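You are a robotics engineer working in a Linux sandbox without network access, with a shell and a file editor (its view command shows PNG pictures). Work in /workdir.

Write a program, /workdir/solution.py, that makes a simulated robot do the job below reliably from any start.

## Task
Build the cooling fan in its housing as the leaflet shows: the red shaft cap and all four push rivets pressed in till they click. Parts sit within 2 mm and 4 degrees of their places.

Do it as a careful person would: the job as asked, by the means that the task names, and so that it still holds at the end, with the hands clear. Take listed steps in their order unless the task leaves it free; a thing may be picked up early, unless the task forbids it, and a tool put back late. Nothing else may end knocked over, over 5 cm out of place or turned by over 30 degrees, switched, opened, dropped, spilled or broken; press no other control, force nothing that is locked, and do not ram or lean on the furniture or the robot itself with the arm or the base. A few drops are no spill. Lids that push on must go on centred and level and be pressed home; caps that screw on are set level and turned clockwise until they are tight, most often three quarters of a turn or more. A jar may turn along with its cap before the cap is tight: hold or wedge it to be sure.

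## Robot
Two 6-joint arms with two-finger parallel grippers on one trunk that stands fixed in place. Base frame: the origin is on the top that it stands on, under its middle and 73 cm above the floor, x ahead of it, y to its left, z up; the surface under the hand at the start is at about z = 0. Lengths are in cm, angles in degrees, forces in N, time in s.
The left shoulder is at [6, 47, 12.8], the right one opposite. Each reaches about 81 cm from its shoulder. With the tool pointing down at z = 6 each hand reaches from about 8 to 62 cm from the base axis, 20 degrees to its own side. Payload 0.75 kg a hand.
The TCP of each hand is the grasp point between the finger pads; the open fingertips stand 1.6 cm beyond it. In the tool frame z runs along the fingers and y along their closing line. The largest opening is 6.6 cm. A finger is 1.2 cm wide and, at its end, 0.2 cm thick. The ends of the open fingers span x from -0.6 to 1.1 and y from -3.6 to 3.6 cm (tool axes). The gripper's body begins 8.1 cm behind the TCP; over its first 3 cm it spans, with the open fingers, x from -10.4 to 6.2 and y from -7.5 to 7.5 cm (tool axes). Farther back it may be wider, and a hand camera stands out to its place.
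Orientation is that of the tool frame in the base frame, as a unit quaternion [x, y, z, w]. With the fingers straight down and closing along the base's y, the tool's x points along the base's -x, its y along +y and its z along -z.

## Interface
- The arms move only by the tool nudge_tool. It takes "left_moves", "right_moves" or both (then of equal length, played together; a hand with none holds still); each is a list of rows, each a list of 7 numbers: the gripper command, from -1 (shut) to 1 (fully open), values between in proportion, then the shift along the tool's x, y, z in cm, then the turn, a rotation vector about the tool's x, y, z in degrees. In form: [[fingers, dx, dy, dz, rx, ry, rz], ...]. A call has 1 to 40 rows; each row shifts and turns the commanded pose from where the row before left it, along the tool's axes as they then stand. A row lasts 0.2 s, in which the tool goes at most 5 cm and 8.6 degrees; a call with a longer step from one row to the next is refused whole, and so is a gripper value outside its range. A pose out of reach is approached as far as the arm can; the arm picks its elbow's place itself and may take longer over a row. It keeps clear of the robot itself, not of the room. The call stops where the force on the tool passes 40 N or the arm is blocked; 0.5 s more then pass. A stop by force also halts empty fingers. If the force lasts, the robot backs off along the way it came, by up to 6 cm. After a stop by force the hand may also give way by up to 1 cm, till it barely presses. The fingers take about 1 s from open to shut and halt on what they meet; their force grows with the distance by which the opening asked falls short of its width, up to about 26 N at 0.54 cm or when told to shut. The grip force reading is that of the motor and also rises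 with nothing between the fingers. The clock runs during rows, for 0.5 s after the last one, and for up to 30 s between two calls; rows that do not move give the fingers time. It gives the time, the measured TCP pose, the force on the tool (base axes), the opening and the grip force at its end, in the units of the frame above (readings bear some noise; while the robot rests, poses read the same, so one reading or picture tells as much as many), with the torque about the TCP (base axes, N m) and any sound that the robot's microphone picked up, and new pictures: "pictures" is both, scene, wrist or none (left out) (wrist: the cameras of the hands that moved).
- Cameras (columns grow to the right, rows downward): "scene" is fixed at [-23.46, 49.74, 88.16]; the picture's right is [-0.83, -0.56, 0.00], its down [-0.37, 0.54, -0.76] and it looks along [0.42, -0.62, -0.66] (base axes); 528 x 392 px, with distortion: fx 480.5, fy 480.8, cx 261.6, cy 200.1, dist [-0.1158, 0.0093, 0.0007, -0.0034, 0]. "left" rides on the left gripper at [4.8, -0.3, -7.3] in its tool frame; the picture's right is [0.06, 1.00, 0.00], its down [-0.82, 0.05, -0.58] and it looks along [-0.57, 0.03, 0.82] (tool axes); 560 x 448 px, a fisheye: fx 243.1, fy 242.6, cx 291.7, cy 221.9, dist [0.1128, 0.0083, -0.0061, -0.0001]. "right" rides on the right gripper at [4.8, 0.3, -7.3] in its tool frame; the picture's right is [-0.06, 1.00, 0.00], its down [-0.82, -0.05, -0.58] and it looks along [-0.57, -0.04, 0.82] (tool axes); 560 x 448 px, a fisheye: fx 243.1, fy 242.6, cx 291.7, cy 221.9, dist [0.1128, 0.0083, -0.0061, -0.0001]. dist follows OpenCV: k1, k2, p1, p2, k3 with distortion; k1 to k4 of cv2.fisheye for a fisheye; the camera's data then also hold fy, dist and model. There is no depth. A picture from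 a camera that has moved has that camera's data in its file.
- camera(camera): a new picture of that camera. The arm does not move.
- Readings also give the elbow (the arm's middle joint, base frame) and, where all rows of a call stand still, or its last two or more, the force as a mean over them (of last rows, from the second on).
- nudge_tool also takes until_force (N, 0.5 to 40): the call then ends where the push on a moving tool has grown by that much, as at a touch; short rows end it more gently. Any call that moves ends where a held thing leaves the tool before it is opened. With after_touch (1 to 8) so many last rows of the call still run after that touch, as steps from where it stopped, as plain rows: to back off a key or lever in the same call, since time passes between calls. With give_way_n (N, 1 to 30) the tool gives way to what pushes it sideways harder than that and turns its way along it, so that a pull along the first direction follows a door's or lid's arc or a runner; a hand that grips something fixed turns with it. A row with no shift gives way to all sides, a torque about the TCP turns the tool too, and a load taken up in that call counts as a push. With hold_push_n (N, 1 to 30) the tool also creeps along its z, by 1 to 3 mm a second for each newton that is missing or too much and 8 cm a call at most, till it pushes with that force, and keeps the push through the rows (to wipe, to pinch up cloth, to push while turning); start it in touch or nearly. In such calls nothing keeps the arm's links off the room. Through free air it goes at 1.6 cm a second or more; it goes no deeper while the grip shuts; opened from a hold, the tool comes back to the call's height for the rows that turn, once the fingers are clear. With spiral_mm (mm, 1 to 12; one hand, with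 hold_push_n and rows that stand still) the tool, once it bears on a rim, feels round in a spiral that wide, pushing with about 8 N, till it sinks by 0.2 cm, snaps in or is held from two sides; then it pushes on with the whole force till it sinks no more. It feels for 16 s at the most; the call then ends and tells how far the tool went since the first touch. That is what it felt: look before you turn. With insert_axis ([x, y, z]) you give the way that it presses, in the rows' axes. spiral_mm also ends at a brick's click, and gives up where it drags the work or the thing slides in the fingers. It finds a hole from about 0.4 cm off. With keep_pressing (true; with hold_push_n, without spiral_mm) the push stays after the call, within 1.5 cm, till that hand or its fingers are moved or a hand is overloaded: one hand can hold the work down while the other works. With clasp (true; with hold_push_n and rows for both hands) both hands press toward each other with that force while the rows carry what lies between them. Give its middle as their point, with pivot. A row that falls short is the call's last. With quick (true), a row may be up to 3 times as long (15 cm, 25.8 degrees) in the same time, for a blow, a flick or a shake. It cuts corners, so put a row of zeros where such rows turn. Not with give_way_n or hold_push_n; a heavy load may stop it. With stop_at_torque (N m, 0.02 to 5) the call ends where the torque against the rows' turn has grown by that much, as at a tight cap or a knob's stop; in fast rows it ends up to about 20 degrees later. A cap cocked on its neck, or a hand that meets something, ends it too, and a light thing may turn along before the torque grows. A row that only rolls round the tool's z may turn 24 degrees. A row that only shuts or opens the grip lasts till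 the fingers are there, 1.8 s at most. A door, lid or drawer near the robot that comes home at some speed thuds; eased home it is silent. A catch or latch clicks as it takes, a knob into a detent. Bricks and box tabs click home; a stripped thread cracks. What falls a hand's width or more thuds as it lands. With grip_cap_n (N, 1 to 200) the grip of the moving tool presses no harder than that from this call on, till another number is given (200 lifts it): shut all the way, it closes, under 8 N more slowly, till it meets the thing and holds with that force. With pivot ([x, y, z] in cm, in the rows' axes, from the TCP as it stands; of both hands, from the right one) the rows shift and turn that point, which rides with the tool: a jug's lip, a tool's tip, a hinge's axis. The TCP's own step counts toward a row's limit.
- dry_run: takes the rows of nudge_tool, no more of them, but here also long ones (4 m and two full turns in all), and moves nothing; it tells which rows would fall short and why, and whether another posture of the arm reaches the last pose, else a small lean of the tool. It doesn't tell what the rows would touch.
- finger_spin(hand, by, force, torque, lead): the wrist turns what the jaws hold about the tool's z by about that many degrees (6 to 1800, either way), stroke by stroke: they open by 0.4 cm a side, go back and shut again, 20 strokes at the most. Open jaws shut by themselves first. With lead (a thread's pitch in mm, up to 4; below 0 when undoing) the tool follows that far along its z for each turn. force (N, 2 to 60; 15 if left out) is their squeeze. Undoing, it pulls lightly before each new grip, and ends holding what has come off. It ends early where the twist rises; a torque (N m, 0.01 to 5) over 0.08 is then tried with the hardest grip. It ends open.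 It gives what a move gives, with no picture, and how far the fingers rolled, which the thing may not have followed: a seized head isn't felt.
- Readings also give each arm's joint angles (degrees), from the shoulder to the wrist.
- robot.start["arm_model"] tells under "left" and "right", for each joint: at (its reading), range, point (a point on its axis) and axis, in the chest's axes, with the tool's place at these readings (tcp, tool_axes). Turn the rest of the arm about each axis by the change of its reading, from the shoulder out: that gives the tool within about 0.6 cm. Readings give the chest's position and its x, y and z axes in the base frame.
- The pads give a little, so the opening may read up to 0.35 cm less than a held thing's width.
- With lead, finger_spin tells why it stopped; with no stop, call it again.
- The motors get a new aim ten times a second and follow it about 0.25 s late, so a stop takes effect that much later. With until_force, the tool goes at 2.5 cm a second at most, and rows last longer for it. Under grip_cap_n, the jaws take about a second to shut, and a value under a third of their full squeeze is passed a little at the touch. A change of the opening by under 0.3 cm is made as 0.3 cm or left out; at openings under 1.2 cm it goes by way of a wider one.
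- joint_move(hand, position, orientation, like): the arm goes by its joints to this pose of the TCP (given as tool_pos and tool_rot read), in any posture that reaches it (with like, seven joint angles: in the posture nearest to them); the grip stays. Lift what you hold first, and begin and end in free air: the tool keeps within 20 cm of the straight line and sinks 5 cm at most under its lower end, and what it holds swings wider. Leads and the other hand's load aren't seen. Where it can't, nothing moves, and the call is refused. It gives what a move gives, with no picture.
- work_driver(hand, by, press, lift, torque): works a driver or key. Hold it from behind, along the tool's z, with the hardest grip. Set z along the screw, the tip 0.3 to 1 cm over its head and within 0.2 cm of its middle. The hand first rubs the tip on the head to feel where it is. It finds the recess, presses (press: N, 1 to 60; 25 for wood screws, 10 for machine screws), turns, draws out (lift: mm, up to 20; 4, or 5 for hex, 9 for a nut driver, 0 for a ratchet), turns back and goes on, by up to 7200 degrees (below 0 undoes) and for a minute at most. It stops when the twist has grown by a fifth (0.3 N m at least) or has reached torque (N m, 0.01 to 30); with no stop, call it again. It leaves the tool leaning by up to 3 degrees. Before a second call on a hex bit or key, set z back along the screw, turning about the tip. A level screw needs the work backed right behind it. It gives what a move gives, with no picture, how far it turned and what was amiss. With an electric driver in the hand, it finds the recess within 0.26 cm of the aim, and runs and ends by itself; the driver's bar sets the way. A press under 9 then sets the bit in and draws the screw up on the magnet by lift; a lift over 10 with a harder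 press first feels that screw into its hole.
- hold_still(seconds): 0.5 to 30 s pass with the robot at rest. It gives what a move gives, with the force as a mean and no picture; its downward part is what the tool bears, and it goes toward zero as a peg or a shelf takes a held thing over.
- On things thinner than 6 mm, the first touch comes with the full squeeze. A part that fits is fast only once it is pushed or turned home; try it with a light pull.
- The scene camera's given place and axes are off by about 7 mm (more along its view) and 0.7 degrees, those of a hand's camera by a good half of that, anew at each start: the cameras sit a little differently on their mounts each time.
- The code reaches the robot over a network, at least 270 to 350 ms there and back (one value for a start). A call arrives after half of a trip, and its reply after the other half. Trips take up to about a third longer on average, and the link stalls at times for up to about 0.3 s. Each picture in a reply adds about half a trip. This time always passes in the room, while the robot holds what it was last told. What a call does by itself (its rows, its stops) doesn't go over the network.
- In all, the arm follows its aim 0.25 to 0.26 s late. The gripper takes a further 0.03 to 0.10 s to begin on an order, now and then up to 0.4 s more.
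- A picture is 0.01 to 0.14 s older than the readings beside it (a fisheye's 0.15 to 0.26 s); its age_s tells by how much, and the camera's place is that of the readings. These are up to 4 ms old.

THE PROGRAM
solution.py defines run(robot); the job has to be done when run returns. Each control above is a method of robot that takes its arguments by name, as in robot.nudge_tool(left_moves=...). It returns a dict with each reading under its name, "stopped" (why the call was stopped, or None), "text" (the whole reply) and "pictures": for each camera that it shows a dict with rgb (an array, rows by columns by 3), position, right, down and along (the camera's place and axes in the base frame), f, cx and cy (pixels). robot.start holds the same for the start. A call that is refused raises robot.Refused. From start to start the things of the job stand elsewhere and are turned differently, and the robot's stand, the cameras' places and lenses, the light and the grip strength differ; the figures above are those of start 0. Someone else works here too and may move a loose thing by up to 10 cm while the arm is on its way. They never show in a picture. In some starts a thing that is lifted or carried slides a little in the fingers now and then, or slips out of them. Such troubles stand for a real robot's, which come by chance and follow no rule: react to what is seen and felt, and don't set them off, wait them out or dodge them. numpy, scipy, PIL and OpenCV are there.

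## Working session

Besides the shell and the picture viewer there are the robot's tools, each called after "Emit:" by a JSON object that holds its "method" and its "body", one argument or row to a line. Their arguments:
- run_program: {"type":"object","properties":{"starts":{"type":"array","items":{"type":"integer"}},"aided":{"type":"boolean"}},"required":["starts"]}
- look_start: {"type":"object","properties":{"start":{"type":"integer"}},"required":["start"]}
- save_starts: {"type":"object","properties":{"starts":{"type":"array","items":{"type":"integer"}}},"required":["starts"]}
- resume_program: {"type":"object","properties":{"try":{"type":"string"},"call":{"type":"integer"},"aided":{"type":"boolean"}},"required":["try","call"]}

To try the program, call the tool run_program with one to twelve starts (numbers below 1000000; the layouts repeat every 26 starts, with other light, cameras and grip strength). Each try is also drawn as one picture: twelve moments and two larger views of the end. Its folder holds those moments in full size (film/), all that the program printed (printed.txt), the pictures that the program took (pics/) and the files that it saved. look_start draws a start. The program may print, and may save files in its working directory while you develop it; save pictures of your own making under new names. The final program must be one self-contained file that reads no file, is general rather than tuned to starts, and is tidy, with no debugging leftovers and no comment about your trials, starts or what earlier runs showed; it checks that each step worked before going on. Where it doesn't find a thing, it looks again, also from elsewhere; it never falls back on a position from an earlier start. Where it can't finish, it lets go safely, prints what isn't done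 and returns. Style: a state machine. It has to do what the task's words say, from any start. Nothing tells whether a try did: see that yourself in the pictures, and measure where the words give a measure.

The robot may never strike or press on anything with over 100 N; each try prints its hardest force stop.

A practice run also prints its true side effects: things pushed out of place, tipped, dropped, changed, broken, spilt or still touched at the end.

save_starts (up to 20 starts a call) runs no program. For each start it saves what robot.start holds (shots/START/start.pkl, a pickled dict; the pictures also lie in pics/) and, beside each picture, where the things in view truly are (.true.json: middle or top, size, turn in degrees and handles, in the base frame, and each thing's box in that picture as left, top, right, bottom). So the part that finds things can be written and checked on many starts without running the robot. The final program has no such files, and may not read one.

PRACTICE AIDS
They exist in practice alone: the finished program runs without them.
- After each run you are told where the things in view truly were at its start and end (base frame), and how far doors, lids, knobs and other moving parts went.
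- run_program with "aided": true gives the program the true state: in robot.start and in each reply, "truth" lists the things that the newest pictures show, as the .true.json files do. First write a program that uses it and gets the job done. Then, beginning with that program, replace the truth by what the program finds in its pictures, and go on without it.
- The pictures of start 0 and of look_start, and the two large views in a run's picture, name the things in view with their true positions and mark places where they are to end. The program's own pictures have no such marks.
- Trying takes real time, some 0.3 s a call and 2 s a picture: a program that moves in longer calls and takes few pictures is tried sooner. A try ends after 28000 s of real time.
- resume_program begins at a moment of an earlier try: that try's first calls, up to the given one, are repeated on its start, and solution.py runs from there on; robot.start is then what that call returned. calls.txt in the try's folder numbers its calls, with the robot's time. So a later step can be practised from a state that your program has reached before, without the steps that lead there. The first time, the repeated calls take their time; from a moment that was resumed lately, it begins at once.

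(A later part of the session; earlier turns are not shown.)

```bash
cd /workdir && sed -n 360,720p src/80_job.py
```

```text
        return shifted if shifted.matched > stayed.matched + 10 else stayed

    def fit_held(self, view):
        """See how the part sits in the fingers, and mask it in the view; False if it is not seen there."""
        part, unmasked = self.part, self.part is RIVET
        axes = shift(*self.held[:3, 3]) @ turn(Y * np.degrees(np.arctan2(self.held[0, 2], self.held[2, 2])))
        camera, expected = inverse(axes) @ self.calibration.mount, inverse(axes) @ self.held
        slips = [(0, 0)] if part.small else product((0, -3, 3, -6, 6), range(-14, 15, 2))
        guesses = [turn(Y * pitch) @ expected @ turn(Z * spin) for pitch, spin in slips]
        starts = [expected, *best_guesses(view, part.held_edges, guesses, 12, 3, camera, unmasked)]
        fit = max((fit_pose([view], part.held_edges, start, part.play, (4, 3, 2, 2), expected, [camera], unmasked)
                   for start in starts), key=lambda fit: fit.matched)
        seen = self.holding and fit.good(0.45, 9)
        if seen:
            self.held = axes @ fit.pose
        if part is GUARD:
            blue = view.channels[BLUE] > 0.12 * (view.channels[GREY] + 0.3)
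            view.hidden = view.hidden | ndimage.binary_dilation(blue, np.ones((5, 5)))
        else:
            pixels = view.pixels(carry(inverse(self.calibration.mount), self.load()))
            view.cover(cv2.convexHull(pixels.astype(np.float32))[:, 0], 2)
        return seen

    def find_loose(self, part, plan, views):
        """Whatever looks like this part on the table, the likeliest first."""
        if part is not RIVET and part in self.fitted:
            return []
        feature, radius, around = part.spot
        solids, finds, things = self.solids(), [], []
        for spot in plan.spots(getattr(plan, feature), radius, around, solids, 12 if part is RIVET else 3):
            pair, place = best_views(views, np.r_[spot, 0.6], 2), placed(*spot)
            fits = [locate(part, [view], place, 5) for view in pair] if part.small else [locate(part, pair, place, 16)]
            doubt = 0.2 * sum(apart(place, empty) < 1.5 for empty in self.empty_places)
            doubt += plan.doubt(spot) if part is RIVET else 0
            finds += [(fit, Thing(part, fit.pose, fit.share - doubt)) for fit in fits]
        for fit, thing in sorted(finds, key=lambda find: -find[1].share * min(find[0].matched, 35)):
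            if (thing.share > 0.5 and fit.matched >= 20
                    and all(apart(thing.place, other.place) > 2.2 for other in things)
                    and all(solid.distance(thing.place[:3, 3]) > 0 for solid in solids)):
                things.append(thing)
        return sorted(things, key=lambda thing: -thing.share)

    def hunches(self, plan):
        """Places that deserve a closer look if the part is not among the loose things."""
        feature, radius, around = self.part.spot
        spots = [placed(*spot) for spot in plan.spots(getattr(plan, feature), radius, around, self.solids(), 12)]
        fresh = [spot for spot in spots if all(apart(spot, place) > 5 for place in self.empty_places)]
        return [place for place in (self.last_seen, self.fan) if place is not None] + fresh[:2]

    def sees_seated(self, view):
        """Whether a view shows the part in its seat."""
        part, seat = self.part, self.fan @ self.seat
        fit = search([view], part.seated_edges, [seat], 6, (0.3, 0.3, 0.3, 2, 2, 5), (3, 2, 2))
        if part is ROTOR:       # in its seat it covers the motor's red coils
            hub = view.indices(view.project(carry(seat, ring(1.5, HUB_TOP, 36, 0)[:, POINT])))
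            if np.percentile(view.channels[RED][hub], 90) > 0.08:
                return False
        return fit.good(0.45 if part.small else 0.65, 10) and self.seat_of(fit.pose) is not None

    # ----- the states -----

    def prepare(self):
        if self.robot.start["left_tool_pos"][1] < 30:
            self.robot.joint_move(hand="left", position=[35, 40, 26], orientation=[0, 1, 0, 0])
        self.hand.take_aim()
        return State.LEARN_FINGERS

    def learn_fingers(self):
        self.tries += 1
        self.go_to_lookout((13, 64, 47, 30)[self.tries % 4], 36, -5)
        views = []
        for opening in (1.6, 3.3, 4.9, FULL_OPENING):
            self.hand.grip(opening)
            views.insert(0, self.hand.look())
        return State.SURVEY if self.calibration.learn_fingers(views) else State.LEARN_FINGERS

    def survey(self):
        self.views, self.thing = [], None
        for swing, reach, lean in LOOKOUTS:
            self.go_to_lookout(swing - (0, 7, 3, 11)[self.rounds % 4], reach - (0, 0, 3)[self.rounds % 3], lean)
            self.views.append(self.look_wide())
        found = self.find_fan(self.views)
        if self.calibrated:
            return State.REVISIT
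        self.rounds += not found
        return State.CALIBRATE if found else State.SURVEY

    def calibrate(self):
        for view in islice(self.look_round(self.fan), 2 * SIGHTINGS):
            rough = len(self.calibration.sightings) < 2
            heights, angles, window = ((0, -1.5, 1.5), range(-8, 9, 4), 50) if rough else ((0,), (-2, 0, 2), 20)
            guesses = [self.fan @ placed(0, 0, z, angle) for z, angle in product(heights, angles)]
            fit = search([view], self.fan_edges, guesses, window, (2, 2, 2, 4, 4, 6), (6, 4, 3, 2, 2))
            if not fit.good(0.6, 80):
                break
            self.fan = self.calibration.add_sighting(view, fit)
            if self.calibrated:
                return State.MAP
        return State.SURVEY

    def revisit(self):
        self.find_fan(list(islice(self.look_round(self.fan), 4)))
        return State.SURVEY if self.fan_lost else State.MAP

    def map(self):
        views = [self.calibration.place(view) for view in self.views]
        self.boards = self.boards or Plan(views, self.shoulder).boards()
        height = RIVET_SEAT + HEAD_TOP if GUARD in self.fitted else HOUSING_TOP
        conceal(views, [Solid(self.fan, HOUSING_HALF, HOUSING_HALF, height), *self.boards])
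        plan = Plan(views, self.shoulder)
        self.loose, self.boxes = [], []
        for part in (ROTOR, GUARD):
            self.loose += self.find_loose(part, plan, views)[:1]
        ears = [post(thing.place, 8.4, 3) for thing in self.loose if thing.part is GUARD]
        self.boxes = plan.boxes(self.solids() + ears + [post(self.fan, BORE_RADIUS, 3)])
        conceal(views, [box for box in self.boxes if box.top > SLAB_TOP])
        plan = Plan(views, self.shoulder)
        for part in (CAP, RIVET):
            self.loose += self.find_loose(part, plan, views)
        self.leads = self.hunches(plan)
        return State.CHOOSE

    def choose(self):
        if self.part is None:
            return State.FINISH
        self.thing = next((thing for thing in self.loose if thing.part is self.part), None)
        self.looks = 0
        return State.APPROACH if self.thing is not None else State.SEEK if self.leads else State.SURVEY

    def seek(self):
        part, lead = self.part, self.leads.pop(0)
        self.thing = None
        views = list(islice(self.look_over(lead), 7))
        if views and apart(lead, self.fan) < SWEEP_RADIUS:
            self.find_fan(views)
        fits = hunt(part, views, lead[:2, 3], self.screens(), self.supports()) if views else []
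        things = [Thing(part, fit.pose, fit.share) for fit in fits
                  if fit.good(0.55, 50) and not self.is_fitted_rivet(fit.pose)][:STEPS[len(self.fitted):].count(part)]
        if not things:
            self.empty_places.append(lead)
            return State.CHOOSE
        for thing in things:
            self.thing, self.seat = thing, self.seat_of(thing.pose)
            if self.seat is not None:
                return State.PUSH_HOME if part.small else self.note_fitted()
        others = [other for other in self.loose
                  if other.part is not part or all(apart(other.place, new.place) > 1.5 for new in things)]
        self.loose = sorted(things + others, key=lambda thing: thing.share < SURE)
        return State.CHOOSE

    def approach(self):
        thing, part, hand = self.thing, self.part, self.hand
        if self.looks and part is RIVET and thing.flat and thing.tilt == part.tilts[0]:
            self.grip = LEANING_GRIP.at(thing.place)
            if self.grip_costs([self.grip])[0] < 1.35:
                self.travel([shift(z=2) @ self.grip.tool], [0])
                return State.GRASP
        grips = thing.grips()
        hovers = np.array([shift(z=HOVER) @ grip.tool for grip in grips])
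        costs = self.grip_costs(grips) + self.detour(hovers)
        if part is not RIVET:
            seats = np.array([self.fan @ placed(0, 0, part.seat + part.lifts[0], angle) for angle in part.seat_turns])
            costs += [strain(self.calibration.joints(seats @ inverse(thing.pose) @ grip.tool)).min() if grip.fits else 0
                      for grip in grips]
        if costs.min() > CRAMPED:
            self.slide = self.freeing_slide(grips, costs.min())
            if self.slide is not None:
                return State.SLIDE_FAN
        if not np.isfinite(costs).any():
            print(f"APPROACH: there is no room to take the {part.name}")
            self.loose.remove(thing)
            return State.CHOOSE
        if not self.looks:
            hand.grip(grips[np.argmin(costs)].opening)
        before = hand.tool
        self.grip = grips[self.travel(hovers, costs)]
        way = difference(hand.tool, before)
        if self.looks > 2 or (self.looks and np.linalg.norm(way[:3]) < 1.2 and np.linalg.norm(way[3:]) < 20):
            return State.GRASP
        fit = thing.sight(hand.look())
        if not fit.good(0.55, 25):
            self.loose.remove(thing)
            self.empty_places.append(thing.place)
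            self.failed_grips.append(self.grip.tool)
            return self.note_lost(thing.place) if thing.share > SURE else State.CHOOSE
        thing.put(fit.pose, settle=thing.flat)
        thing.share = max(thing.share, fit.share)
        self.looks += 1
        return State.APPROACH

    def slide_fan(self):
        hand, handle = self.hand, GUARD if GUARD in self.fitted else ROTOR
        grips = [grip.at(self.fan @ shift(z=handle.seat)) for grip in handle.grips if grip.fits]
        tools, step = np.array([grip.tool for grip in grips]), shift(*self.slide)
        costs = np.array([grip.cost for grip in grips]) + self.detour(tools)
        for where in (shift(z=HOVER), step):
            costs += self.awkwardness(where @ tools, handle.release, self.solids(fan=False), 1)
        self.slid += self.slide
        hand.grip(handle.release)
        grip = grips[self.travel(shift(z=HOVER) @ tools, costs)]
        self.close_on(replace(grip, opening=handle.release))
        hand.glide(step @ shift(z=-0.1) @ hand.tool, 0.6, free=False)
        self.fan = step @ self.fan
        hand.grip(handle.release)
        self.lift()
        return self.note_lost(self.thing.place)

    def grasp(self):
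        hand, thing = self.hand, self.thing
        self.failed_grips.append(self.grip.tool)
        self.loose.remove(thing)
        held = inverse(self.close_on(self.grip)) @ thing.pose
        self.failed_grips.pop()
        self.held = shift(y=-carry(held, Z * self.part.middle)[1]) @ held
        self.seat, self.leads, self.tries = None, [], 0
        self.lift()
        if not self.grip.fits:
            return State.SET_DOWN
        if self.part is not RIVET and not self.fit_held(hand.look()):
            raise Trouble(f"the {self.part.name} is not seen in the fingers")
        return State.CARRY

    def set_down(self):
        hand, part, solids = self.hand, self.part, self.solids()
        places = np.array([placed(x, y, 0, yaw)
                           for x, y, yaw in product(range(14, 45, 3), range(-42, -5, 3), range(0, 360, 20))])
        tools = places @ (part.rest if self.grip.lie is None else self.grip.lie) @ inverse(self.held)
        costs = self.awkwardness(tools, self.grip.opening, solids, 3, self.load()) + self.detour(tools)
        costs += np.linalg.norm(places[:, :2, 3] - hand.tool[:2, 3], axis=1) / 100
        if part is RIVET:
            costs += self.awkwardness(places @ LEANING_GRIP.tool, LEANING_GRIP.opening, solids, 3)
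        self.seat = None
        self.let_down(tools[self.travel(shift(z=2) @ tools, costs)], (0.4, 0.1, -0.1))
        self.thing.put(hand.tool @ self.held, settle=True)
        hand.grip(self.grip.opening)
        self.held = None
        self.loose.insert(0, self.thing)
        self.lift()
        return State.SURVEY if self.fan_lost else State.CHOOSE

    def carry(self):
        part, middle = self.part, (0, 0)
        if part is RIVET:
            middle = max(self.empty_holes, key=lambda hole: apart(self.fan @ shift(*hole), shift(*self.shoulder)))
        seats = np.array([placed(*middle, part.seat, angle) for angle in part.seat_turns])
        tools, solids = self.fan @ seats @ inverse(self.held), self.solids(fan=part is RIVET)
        seat_costs = self.awkwardness(shift(z=0.4) @ tools, self.hand.width + 0.3, solids, 0.25 if part is RIVET else 1)
        backs = (4, 2, 0) if part is GUARD else (0,)            # the guard hides the housing unless it is held back
        above = np.array([shift(*Z * (part.lifts[0] + 1.5) - back * unit(tool[:3, 0] * [1, 1, 0])) @ tool
                          for back in backs for tool in tools])
        costs = np.concatenate([seat_costs - back / 4 for back in backs])
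        costs += self.awkwardness(above, part.release, solids, 1) + self.detour(above)
        self.seat = seats[self.travel(above, costs) % len(seats)]
        return State.ALIGN

    def align(self):
        for lift in self.part.lifts:
            view = self.hand.look()
            seen = self.fit_held(view)
            fit = self.fit_fan(view, self.fan_edges)
            if fit.missed > max(fit.matched, 4):
                self.fan_lost = True
                raise Trouble("the housing is not where it was")
            if not seen:
                raise Trouble(f"the {self.part.name} is not seen in the fingers")
            self.fan = levelled(fit.pose)
            self.goal = shift(*NUDGES[self.tries % len(NUDGES)]) @ fit.pose @ self.seat @ inverse(self.held)
            self.hand.settle(shift(z=lift) @ self.goal, self.nose)
        return State.INSERT

    def insert(self):
        part = self.part
        self.let_down(self.goal, part.steps)
        if self.clicked or self.height_over_goal() < part.slack:
            return State.PRESS if part.small else State.RELEASE
        self.tries += 1
        self.hand.glide(shift(z=part.lifts[0]) @ self.goal, free=False)
        return State.ALIGN if self.tries < len(NUDGES) else State.SET_DOWN

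    def press(self):
        self.press_until_click(self.nose, (3, 6, 9, 12, 15, 19, 23, 27))
        return State.RELEASE

    def release(self):
        """The fingers open while the hand still bears down, or the arm would pull at the part as it springs back."""
        self.hand.grip(self.part.release)
        self.held = None
        self.lift()
        return State.CHECK

    def check(self):
        view = self.hand.look()
        fit = self.fit_fan(view, outer_edges if self.part is GUARD else self.fan_edges)
        if fit.good(0.5, 25):
            self.fan = fit.pose
        seen, self.fan = self.sees_seated(view), levelled(self.fan)
        if self.clicked if self.part.small else seen:
            return self.note_fitted()
        print(f"CHECK: the {self.part.name} is not home")
        return State.PUSH_HOME if seen else self.note_lost(self.fan @ self.seat)

    def push_home(self):
        part, seats = self.part, [self.seat]
        if self.hand.pops:      # it may be an earlier rivet that has come loose
            seats += [shift(*hole, RIVET_SEAT) for hole in self.filled_holes]
        for seat in seats:
            if not self.clicked:
                self.push_on(carry(self.fan @ seat, Z * part.outline[:, 2].max()))
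        self.hand.grip(part.release)
        if self.clicked:
            return State.CHECK
        print(f"PUSH_HOME: the {part.name} does not click")
        self.pushes += 1
        if self.pushes < 4:
            return self.note_lost(self.fan @ self.seat)
        self.silent.append(part)
        return self.note_fitted()

    def recover(self):
        hand = self.hand
        hand.grip(hand.opening if hand.opening or self.held is not None else min(hand.width + 1.2, FULL_OPENING))
        if self.held is not None and self.seat is not None and self.clicked:
            return State.RELEASE
        lost = None if self.thing is None or self.holding else self.thing.place
        if self.held is not None and not self.holding:
            lost, self.held = hand.tool @ self.held, None
        height = carry(hand.tool, TIP)[2]
        if height < 10:
            self.lift(2 if self.holding else 11 - height)
        hand.take_aim()
        if self.calibration.finger_fit is None:
            return State.LEARN_FINGERS
        if self.holding:
            return State.SET_DOWN
        return State.SURVEY if lost is None or self.fan_lost else self.note_lost(lost)

    def finish(self):
        try:
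            if self.holding:
                self.set_down()
            self.go_to_lookout(*LOOKOUTS[4])
        except (Trouble, self.robot.Refused) as trouble:
            print(f"FINISH: {trouble}")
        missing = [part.name for part in (ROTOR, CAP, GUARD) if part not in self.fitted]
        missing += [f"{len(self.empty_holes)} of the {len(HOLES)} push rivets"] * bool(self.empty_holes)
        missing += [f"a {part.name} that has not clicked" for part in self.silent]
        print("Not done: " + ", ".join(missing) + "." if missing else "The fan is built.")
        return State.DONE


def run(robot):
    Job(robot).run()
```

```bash
cd /workdir && cat src/60_room.py src/70_plan.py
```

```text
# ---------------------------------------------------------------------------
# Keeping clear of things, and choosing poses that the arm can take
# ---------------------------------------------------------------------------

JOINT_LOW = np.array([-20.0, -60.0, 36.0, -165.0, 18.0, -168.0])
JOINT_HIGH = np.array([76.0, 66.0, 165.0, 165.0, 120.0, 168.0])
SIDE_ROOM = 10.5                            # the arm keeps within this much to the right of its shoulder


class Solid:
    """A prism that reaches down from its top; its plan is a rectangle with rounded corners, and maybe a bore."""

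    def __init__(self, where, half_x, half_y, top, rounding=0.0, bore=None):
        self.where = where
        self.to_local = inverse(where)
        self.core = np.array([half_x, half_y]) - rounding
        self.top = top
        self.rounding = rounding
        self.bore = bore

    def corners(self):
        half_x, half_y = self.core + self.rounding
        return carry(self.where, lattice([-half_x, half_x], [-half_y, half_y], [0, self.top]))

    def distance(self, points):
        local = carry(self.to_local, points)
        x, y, up = np.abs(local[..., 0]) - self.core[0], np.abs(local[..., 1]) - self.core[1], local[..., 2] - self.top
        aside = np.hypot(np.maximum(x, 0), np.maximum(y, 0)) + np.minimum(np.maximum(x, y), 0) - self.rounding
        if self.bore is not None:
            aside = np.maximum(aside, self.bore - np.hypot(local[..., 0], local[..., 1]))
        return np.hypot(np.maximum(aside, 0), np.maximum(up, 0)) + np.minimum(np.maximum(aside, up), 0)

    def blocks(self, eyes, points):
        """Whether it hides the points from the eyes."""
        start = carry(self.to_local, points)
        ray, half = carry(self.to_local, eyes) - start + 1e-9, self.core + 0.7 * self.rounding
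        low, high = (np.r_[-half, -100] - start) / ray, (np.r_[half, self.top] - start) / ray
        enter, leave = np.minimum(low, high).max(-1), np.maximum(low, high).min(-1)
        hidden = np.maximum(enter, 0) < np.minimum(leave, 1)
        if self.bore is not None:
            hidden &= (enter > 0) | (np.linalg.norm((start + ray * leave[..., None])[..., :2], axis=-1) > self.bore)
        return hidden


def post(where, radius, top):
    return Solid(where, radius, radius, top, radius)


CLUTTER = Solid(np.eye(4), 500, 500, 3.2)   # stands for loose things that may have been moved


def lattice(xs, ys, zs):
    return np.stack(np.meshgrid(xs, ys, zs), -1).reshape(-1, 3)


def hand_points(opening):
    """Points on the outside of the fingers, the gripper's body and the wrist, in the tool frame."""
    fingers = [lattice([TIP[0] - TIP_HALF_WIDTH - 0.352 * back, TIP[0], TIP[0] + TIP_HALF_WIDTH + 0.2 * back],
                       np.array([-1, 1]) * (opening / 2 + TIP_THICKNESS + 0.443 * back), [TIP[2] - back])
               for back in (0, 0.6, 1.3, 2.2, 3.3, 4.6, 6.2, 8.0)]
    return np.vstack([*fingers, lattice([-3.5, 3.0], np.linspace(-7.5, 7.5, 7), [-8.1, -11]),
                      lattice([6.2], [-2, 0, 2], [-8.1, -11]), lattice([-7, -10.4], [-2.5, 0, 2.5], [-9.4, -13]),
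                      lattice([-3.5, 3.5], [-3.5, 3.5], [-15, -19, -23])])


def clearance(tools, opening, solids, load=None):
    """Room, beyond a margin that grows toward the wrist, between the hand at each pose and the solids."""
    points = hand_points(opening)
    margins = np.minimum(0.1 + 0.09 * (TIP[2] - points[:, 2]), 1.2)
    if load is not None:
        points, margins = np.vstack([points, load]), np.r_[margins, np.zeros(len(load))]
    placed_points = points @ np.swapaxes(tools[:, :3, :3], 1, 2) + tools[:, None, :3, 3]
    return np.min([(solid.distance(placed_points) - margins).min(1) for solid in solids], axis=0)


def elbow_room(joints):
    """How far the upper arm, when it leans back, stays inside the room at the side."""
    swing, lean = np.radians(joints[..., 0]), np.radians(joints[..., 1])
    return SIDE_ROOM + UPPER_ARM[2] * np.sin(lean) * np.sin(swing) - 3 * np.abs(np.sin(swing)) - 4 * np.cos(swing)


def leeway(joints):
    """How far each joint, and the elbow, is inside its limits; negative out of reach."""
    inside = np.minimum(joints - JOINT_LOW, JOINT_HIGH - joints)
    return np.nan_to_num(np.concatenate([inside, elbow_room(joints)[..., None]], -1), nan=-99)


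def strain(joints):
    """Cost of postures, rising toward the limits and the stretched arm and wrist; infinite beyond them."""
    inside = leeway(joints)
    cost = (np.maximum(1 - inside / [3, 8, 25, 20, 22, 25, 2], 0) ** 2).sum(-1) + 0.2 * (joints[..., 5] / 180) ** 2
    return np.where(inside.min(-1) < 0, np.inf, cost)


def awkwardness(calibration, tools, opening, solids, wanted, load=None):
    """Cost of tool poses: the arm's strain, and how far they fall short of the room wanted."""
    cost = strain(calibration.joints(tools))
    possible = np.isfinite(cost)
    if possible.any():
        room = clearance(tools[possible], opening, solids, load)
        cost[possible] += np.where(room < -0.25, np.inf, 4 * np.maximum(1 - room / wanted, 0) ** 3)
    return cost


def raised(calibration, joints, level, pull):
    """The posture with the fingertips at least at a level, drawn toward the middle of the arm's reach."""
    tool = calibration.tool(joints)
    rise = max(level - carry(tool, TIP)[2], 0)
    outward = (carry(tool, -WRIST_TO_TCP * Z) - calibration.arm.shoulder) * [1, 1, 0]
    drawn = unit(outward) * np.clip(36 - np.linalg.norm(outward), -pull * rise, pull * rise)
    return calibration.joints(shift(*drawn + Z * rise) @ tool)


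def routes(calibration, start, end, opening, solids, load=None):
    """Paths of joint readings, lowest first, that keep clear of the solids but for their two ends."""
    for level, pull in ((0, 0), (6, 0), (9, 0), (9, 0.8), (12, 0), (12, 0.8), (16, 0.8), (21, 0.8), (26, 0.8)):
        corners = np.array([start, raised(calibration, start, level, pull), raised(calibration, end, level, pull), end])
        if leeway(corners[1:3]).min() < min(leeway(start).min() - 1, -4):
            continue
        path = np.vstack([np.linspace(a, b, int(np.abs(b - a).max() / 2) + 2) for a, b in zip(corners, corners[1:])])
        tools = np.array([calibration.tool(joints) for joints in path])
        room = clearance(tools, opening, solids, load)
        needed = [room[k] - 0.15 + 0.25 * np.linalg.norm(tools[:, :3, 3] - tools[k, :3, 3], axis=1) for k in (0, -1)]
        elbow = elbow_room(path)
        if (room >= np.minimum(np.min(needed, axis=0), 1.5)).all() and elbow.min() >= min(elbow[0], 0) - 0.3:
            yield corners[np.r_[False, np.abs(np.diff(corners, axis=0)).max(1) > 1e-6] | [False, False, False, True]]


# ---------------------------------------------------------------------------
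# Finding things on the table
# ---------------------------------------------------------------------------

CELL = 0.15
PLAN_XS = np.arange(-6, 62, CELL)
PLAN_YS = np.arange(-57, 55, CELL)
REACH = 72.0
BOARD_WIDTH = 42.0
BOARD_HEIGHT = 29.7
BOARD_SLOPE = 63.4
SLAB_TOP = 1.6
PAD_LOAD_TOP = 5.4
SWEEP_RADIUS = 11.0
SWEEP_HEIGHTS = np.arange(0.6, 8.3, 0.35)


@dataclass(frozen=True)
class Mark:
    """The round outline by which a part is picked out, however it lies."""
    radius: float
    sign: int
    channel: int
    clearness: float                    # the least share of it that shows
    height: float                       # the most by which its middle stands over what the part lies on
    tint: float = -1.0                  # the channel's least value in its middle


def overlook(view, points):
    """How well a view shows points: best from near by and straight above."""
    ray = view.camera[:3, 3] - points
    distance = np.linalg.norm(ray, axis=-1)
    return (np.maximum(ray[..., 2], 0) / distance) ** 12 * (25 / distance) ** 4


def best_views(views, point, count):
    around = point + lattice([-0.9, 0, 0.9], [-0.9, 0, 0.9], [0])
    return sorted(views, key=lambda view: -overlook(view, point) * view.sees(around).mean() ** 8)[:count]


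def conceal(views, solids):
    """Mark what the solids hide in the views."""
    for view, solid in product(views, solids):
        corners = solid.corners()
        points = np.linspace(corners[:, None], corners[None], 9).reshape(-1, 3)
        pixels = np.clip(view.project(points), -300, 900).astype(np.float32)
        view.cover(cv2.convexHull(pixels)[:, 0], 1)


def blurred(image, width):
    return cv2.GaussianBlur(image, (0, 0), width / CELL)


def cell_position(row, column):
    return np.array([PLAN_XS[0] + CELL * row, PLAN_YS[0] + CELL * column])


def values_at(image, positions):
    return ndimage.map_coordinates(image, ((positions - cell_position(0, 0)) / CELL).T, order=0, mode="nearest")


class Plan:
    """The table from above, pieced together from views."""

    def __init__(self, views, shoulder, z=0.6):
        self.grid = np.stack(np.broadcast_arrays(PLAN_XS[:, None], PLAN_YS[None, :], z), -1)
        self.in_reach = np.linalg.norm(self.grid[..., :2] - shoulder[:2], axis=-1) < REACH
        total, weight = 0, 0
        for view in views:
            colour, clear = view.plan(self.grid)
            share = clear * overlook(view, self.grid)
            total, weight = total + colour * share[..., None], weight + share
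        self.seen = weight > 1e-7
        colour = np.where(self.seen[..., None], total / np.maximum(weight, 1e-7)[..., None], 1).astype(np.float32)
        red, green, blue = np.moveaxis(colour, -1, 0)
        level = colour.mean(-1)
        self.darkness = -np.log(level + 0.1)
        self.gleam = cv2.morphologyEx(blurred(np.log(colour.min(-1) + 0.1), 0.12), cv2.MORPH_TOPHAT,
                                      cv2.getStructuringElement(cv2.MORPH_ELLIPSE, (int(1.5 / CELL) | 1,) * 2))
        self.blueness = (blue - red) / (level + 0.3)
        self.redness = (red - np.maximum(green, blue)) / (level + 0.3)

    def outside(self, solids, margin):
        """Cells that were seen and lie clear of the solids."""
        clear = self.seen.copy()
        for solid in solids:
            clear &= solid.distance(self.grid) > margin
        return clear

    def spots(self, feature, radius, around, solids, count):
        """Places where a feature, over a disc, most exceeds its values on a circle round it."""
        soft = blurred(feature, 0.15 * around)
        angles = np.radians(np.arange(0, 360, 30))
        steps = np.round(around / CELL * np.c_[np.cos(angles), np.sin(angles)]).astype(int)
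        surround = np.sort([np.roll(soft, step, (0, 1)) for step in steps], axis=0)[-4]
        score = np.where(self.outside(solids, 0.0) & self.in_reach, blurred(feature, radius / 2) - surround, 0)
        peaks = np.argwhere((score == ndimage.maximum_filter(score, int(2 * around / CELL))) & (score > 0.04))
        return [cell_position(*peak) for peak in sorted(peaks, key=lambda peak: -score[tuple(peak)])[:count]]

    def doubt(self, spot):
        """How unlike a bright speck on the bare table a spot looks."""
        inside, around = (ring(radius, 0, 60, 0, centre=spot)[:, :2] for radius in (0.3, 1.75))
        prominence = values_at(self.gleam, inside).mean() - np.percentile(values_at(self.gleam, around), 95)
        shade = np.median(values_at(self.darkness, around))
        return max(0.14 - prominence, 0) + 0.4 * (max(shade - 0.2, 0) + 1 - values_at(self.seen, around).mean())

    def boards(self):
        """The leaflets, by their lower edges: long straight steps from the table up to warm white paper."""
        paper = blurred(np.clip(-self.blueness, -0.1, 0.1) * 4 - np.clip(self.darkness, -0.5, 0.1), 0.2)
        reach = int(0.45 / CELL)
        step = np.tanh((np.roll(paper, -reach, 0) - np.roll(paper, reach, 0)) / 0.25)
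        step *= ndimage.minimum_filter(self.seen, 4 * reach)
        found = []
        for _ in range(2):
            options = []
            for slant in np.tan(np.radians(np.arange(-14, 14.1, 0.5))):
                shear = np.array([[1, 0, 0], [-slant, 1, slant * len(PLAN_YS) / 2]])
                sheared = cv2.warpAffine(step, shear, step.shape[::-1], flags=cv2.INTER_LINEAR | cv2.WARP_INVERSE_MAP)
                score = ndimage.uniform_filter1d(sheared, int(BOARD_WIDTH / CELL), axis=1, mode="constant") - 0.3
                row, column = np.unravel_index(score.argmax(), score.shape)
                options.append((score.max(), *cell_position(shear[1] @ [column, row, 1], column), slant))
            score, x, y, slant = max(options)
            if score < 0:
                break
            found.append(board(placed(x - 0.3, y, 0, np.degrees(np.arctan(slant)))))
            step[:, np.abs(PLAN_YS - y) < BOARD_WIDTH / 2 + 1] = 0
        return found

    def boxes(self, solids):
        """Solids round the slate-grey racks and pads, and round what may stand on the wide ones."""
        clear = self.outside(solids, 0.8)
        ground = cv2.resize(ndimage.percentile_filter(self.darkness[::10, ::10], 30, size=19), clear.shape[::-1])
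        tint = blurred(self.blueness, 0.2)
        slate = clear & (self.darkness > ground + 0.27) & (tint > np.median(tint[clear & self.in_reach]) + 0.027)
        slate = slate.astype(np.uint8)
        for operation, size in ((cv2.MORPH_OPEN, 0.7), (cv2.MORPH_CLOSE, 4.0), (cv2.MORPH_OPEN, 2.2)):
            slate = cv2.morphologyEx(slate, operation, np.ones((int(size / CELL) | 1,) * 2))
        found = []
        for outline in cv2.findContours(slate, cv2.RETR_EXTERNAL, cv2.CHAIN_APPROX_SIMPLE)[0]:
            middle, size, angle = cv2.minAreaRect(outline[..., ::-1].copy())
            where, half = placed(*cell_position(*middle), 0, angle), np.array(size) * CELL / 2
            if half.max() > 2.5:
                found.append(Solid(where, *half - 0.1, SLAB_TOP))
            if half.min() > 3:
                found.append(Solid(where, *half - 1.1, PAD_LOAD_TOP))
        return found


def board(foot):
    """A leaflet that leans back from its lower edge."""
    return Solid(foot @ turn(Y * -BOARD_SLOPE) @ shift(BOARD_HEIGHT / 2), BOARD_HEIGHT / 2, BOARD_WIDTH / 2, 0)


def search(views, model, guesses, window, spread, reaches=(4, 3, 2, 2)):
    """The best fit near any of the guessed poses."""
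    starts = [start for view in views[:3] for start in best_guesses(view, model, guesses, window)]
    stray = 0.01 if len(views) == 1 else 1.5
    return best_fit(fit_pose(views, model, start, spread, reaches, stray=stray) for start in starts)


def in_sight(view, points, screens):
    """Which points neither the fingers nor any of these solids hide."""
    return view.sees(points) & ~np.any([solid.blocks(view.camera[:3, 3], points) for solid in screens], axis=0)


def drop(points, supports):
    """How far points are from the table or from the nearest of these solids."""
    return np.min([points[..., 2], *(solid.distance(points) for solid in supports)], axis=0)


def sweep(views, mark, centre, screens, supports):
    """The points in space near a centre round which the views show a part's mark, the clearest first."""
    steps = np.arange(-SWEEP_RADIUS - mark.radius, SWEEP_RADIUS + mark.radius, CELL)
    grid = np.stack(np.meshgrid(centre[0] + steps, centre[1] + steps, SWEEP_HEIGHTS, indexing="ij"), -1)
    votes, voters, tint = 0, 0, 0
    for view in views:
        index, clear = view.indices(view.project(grid)), in_sight(view, grid, screens)
        image = view.channels[mark.channel] / ndimage.gaussian_filter(0.3 + 0.7 * view.channels[GREY], 3)
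        image = ndimage.gaussian_filter(ndimage.gaussian_filter(image, 1)[index], (0.6, 0.6, 0))
        slope_x, slope_y = np.gradient(image, axis=(0, 1))
        tint += clear * (ndimage.gaussian_filter(view.channels[mark.channel], 2)[index] - mark.tint)
        for x, y, _ in ring(1, 0, 16, 0)[:, POINT].tolist():
            across, along = slope_x * x + slope_y * y, slope_x * y - slope_y * x
            vote = mark.sign * across if mark.sign else np.abs(across) - np.abs(along)
            back = -round(mark.radius * x / CELL), -round(mark.radius * y / CELL)
            votes += np.roll(clear * vote / np.hypot(np.hypot(across, along), 0.04), back, (0, 1))
            voters += np.roll(clear, back, (0, 1))
    score = votes / (voters + 24) * (tint > 0) * (drop(grid, supports) < mark.height)
    best = score.max(2)
    peaks = np.argwhere((best == ndimage.maximum_filter(best, int(1.6 / CELL))) & (best > mark.clearness))
    peaks = sorted(map(tuple, peaks), key=lambda peak: -best[peak])
    return [grid[peak][score[peak].argmax()] for peak in peaks]
```

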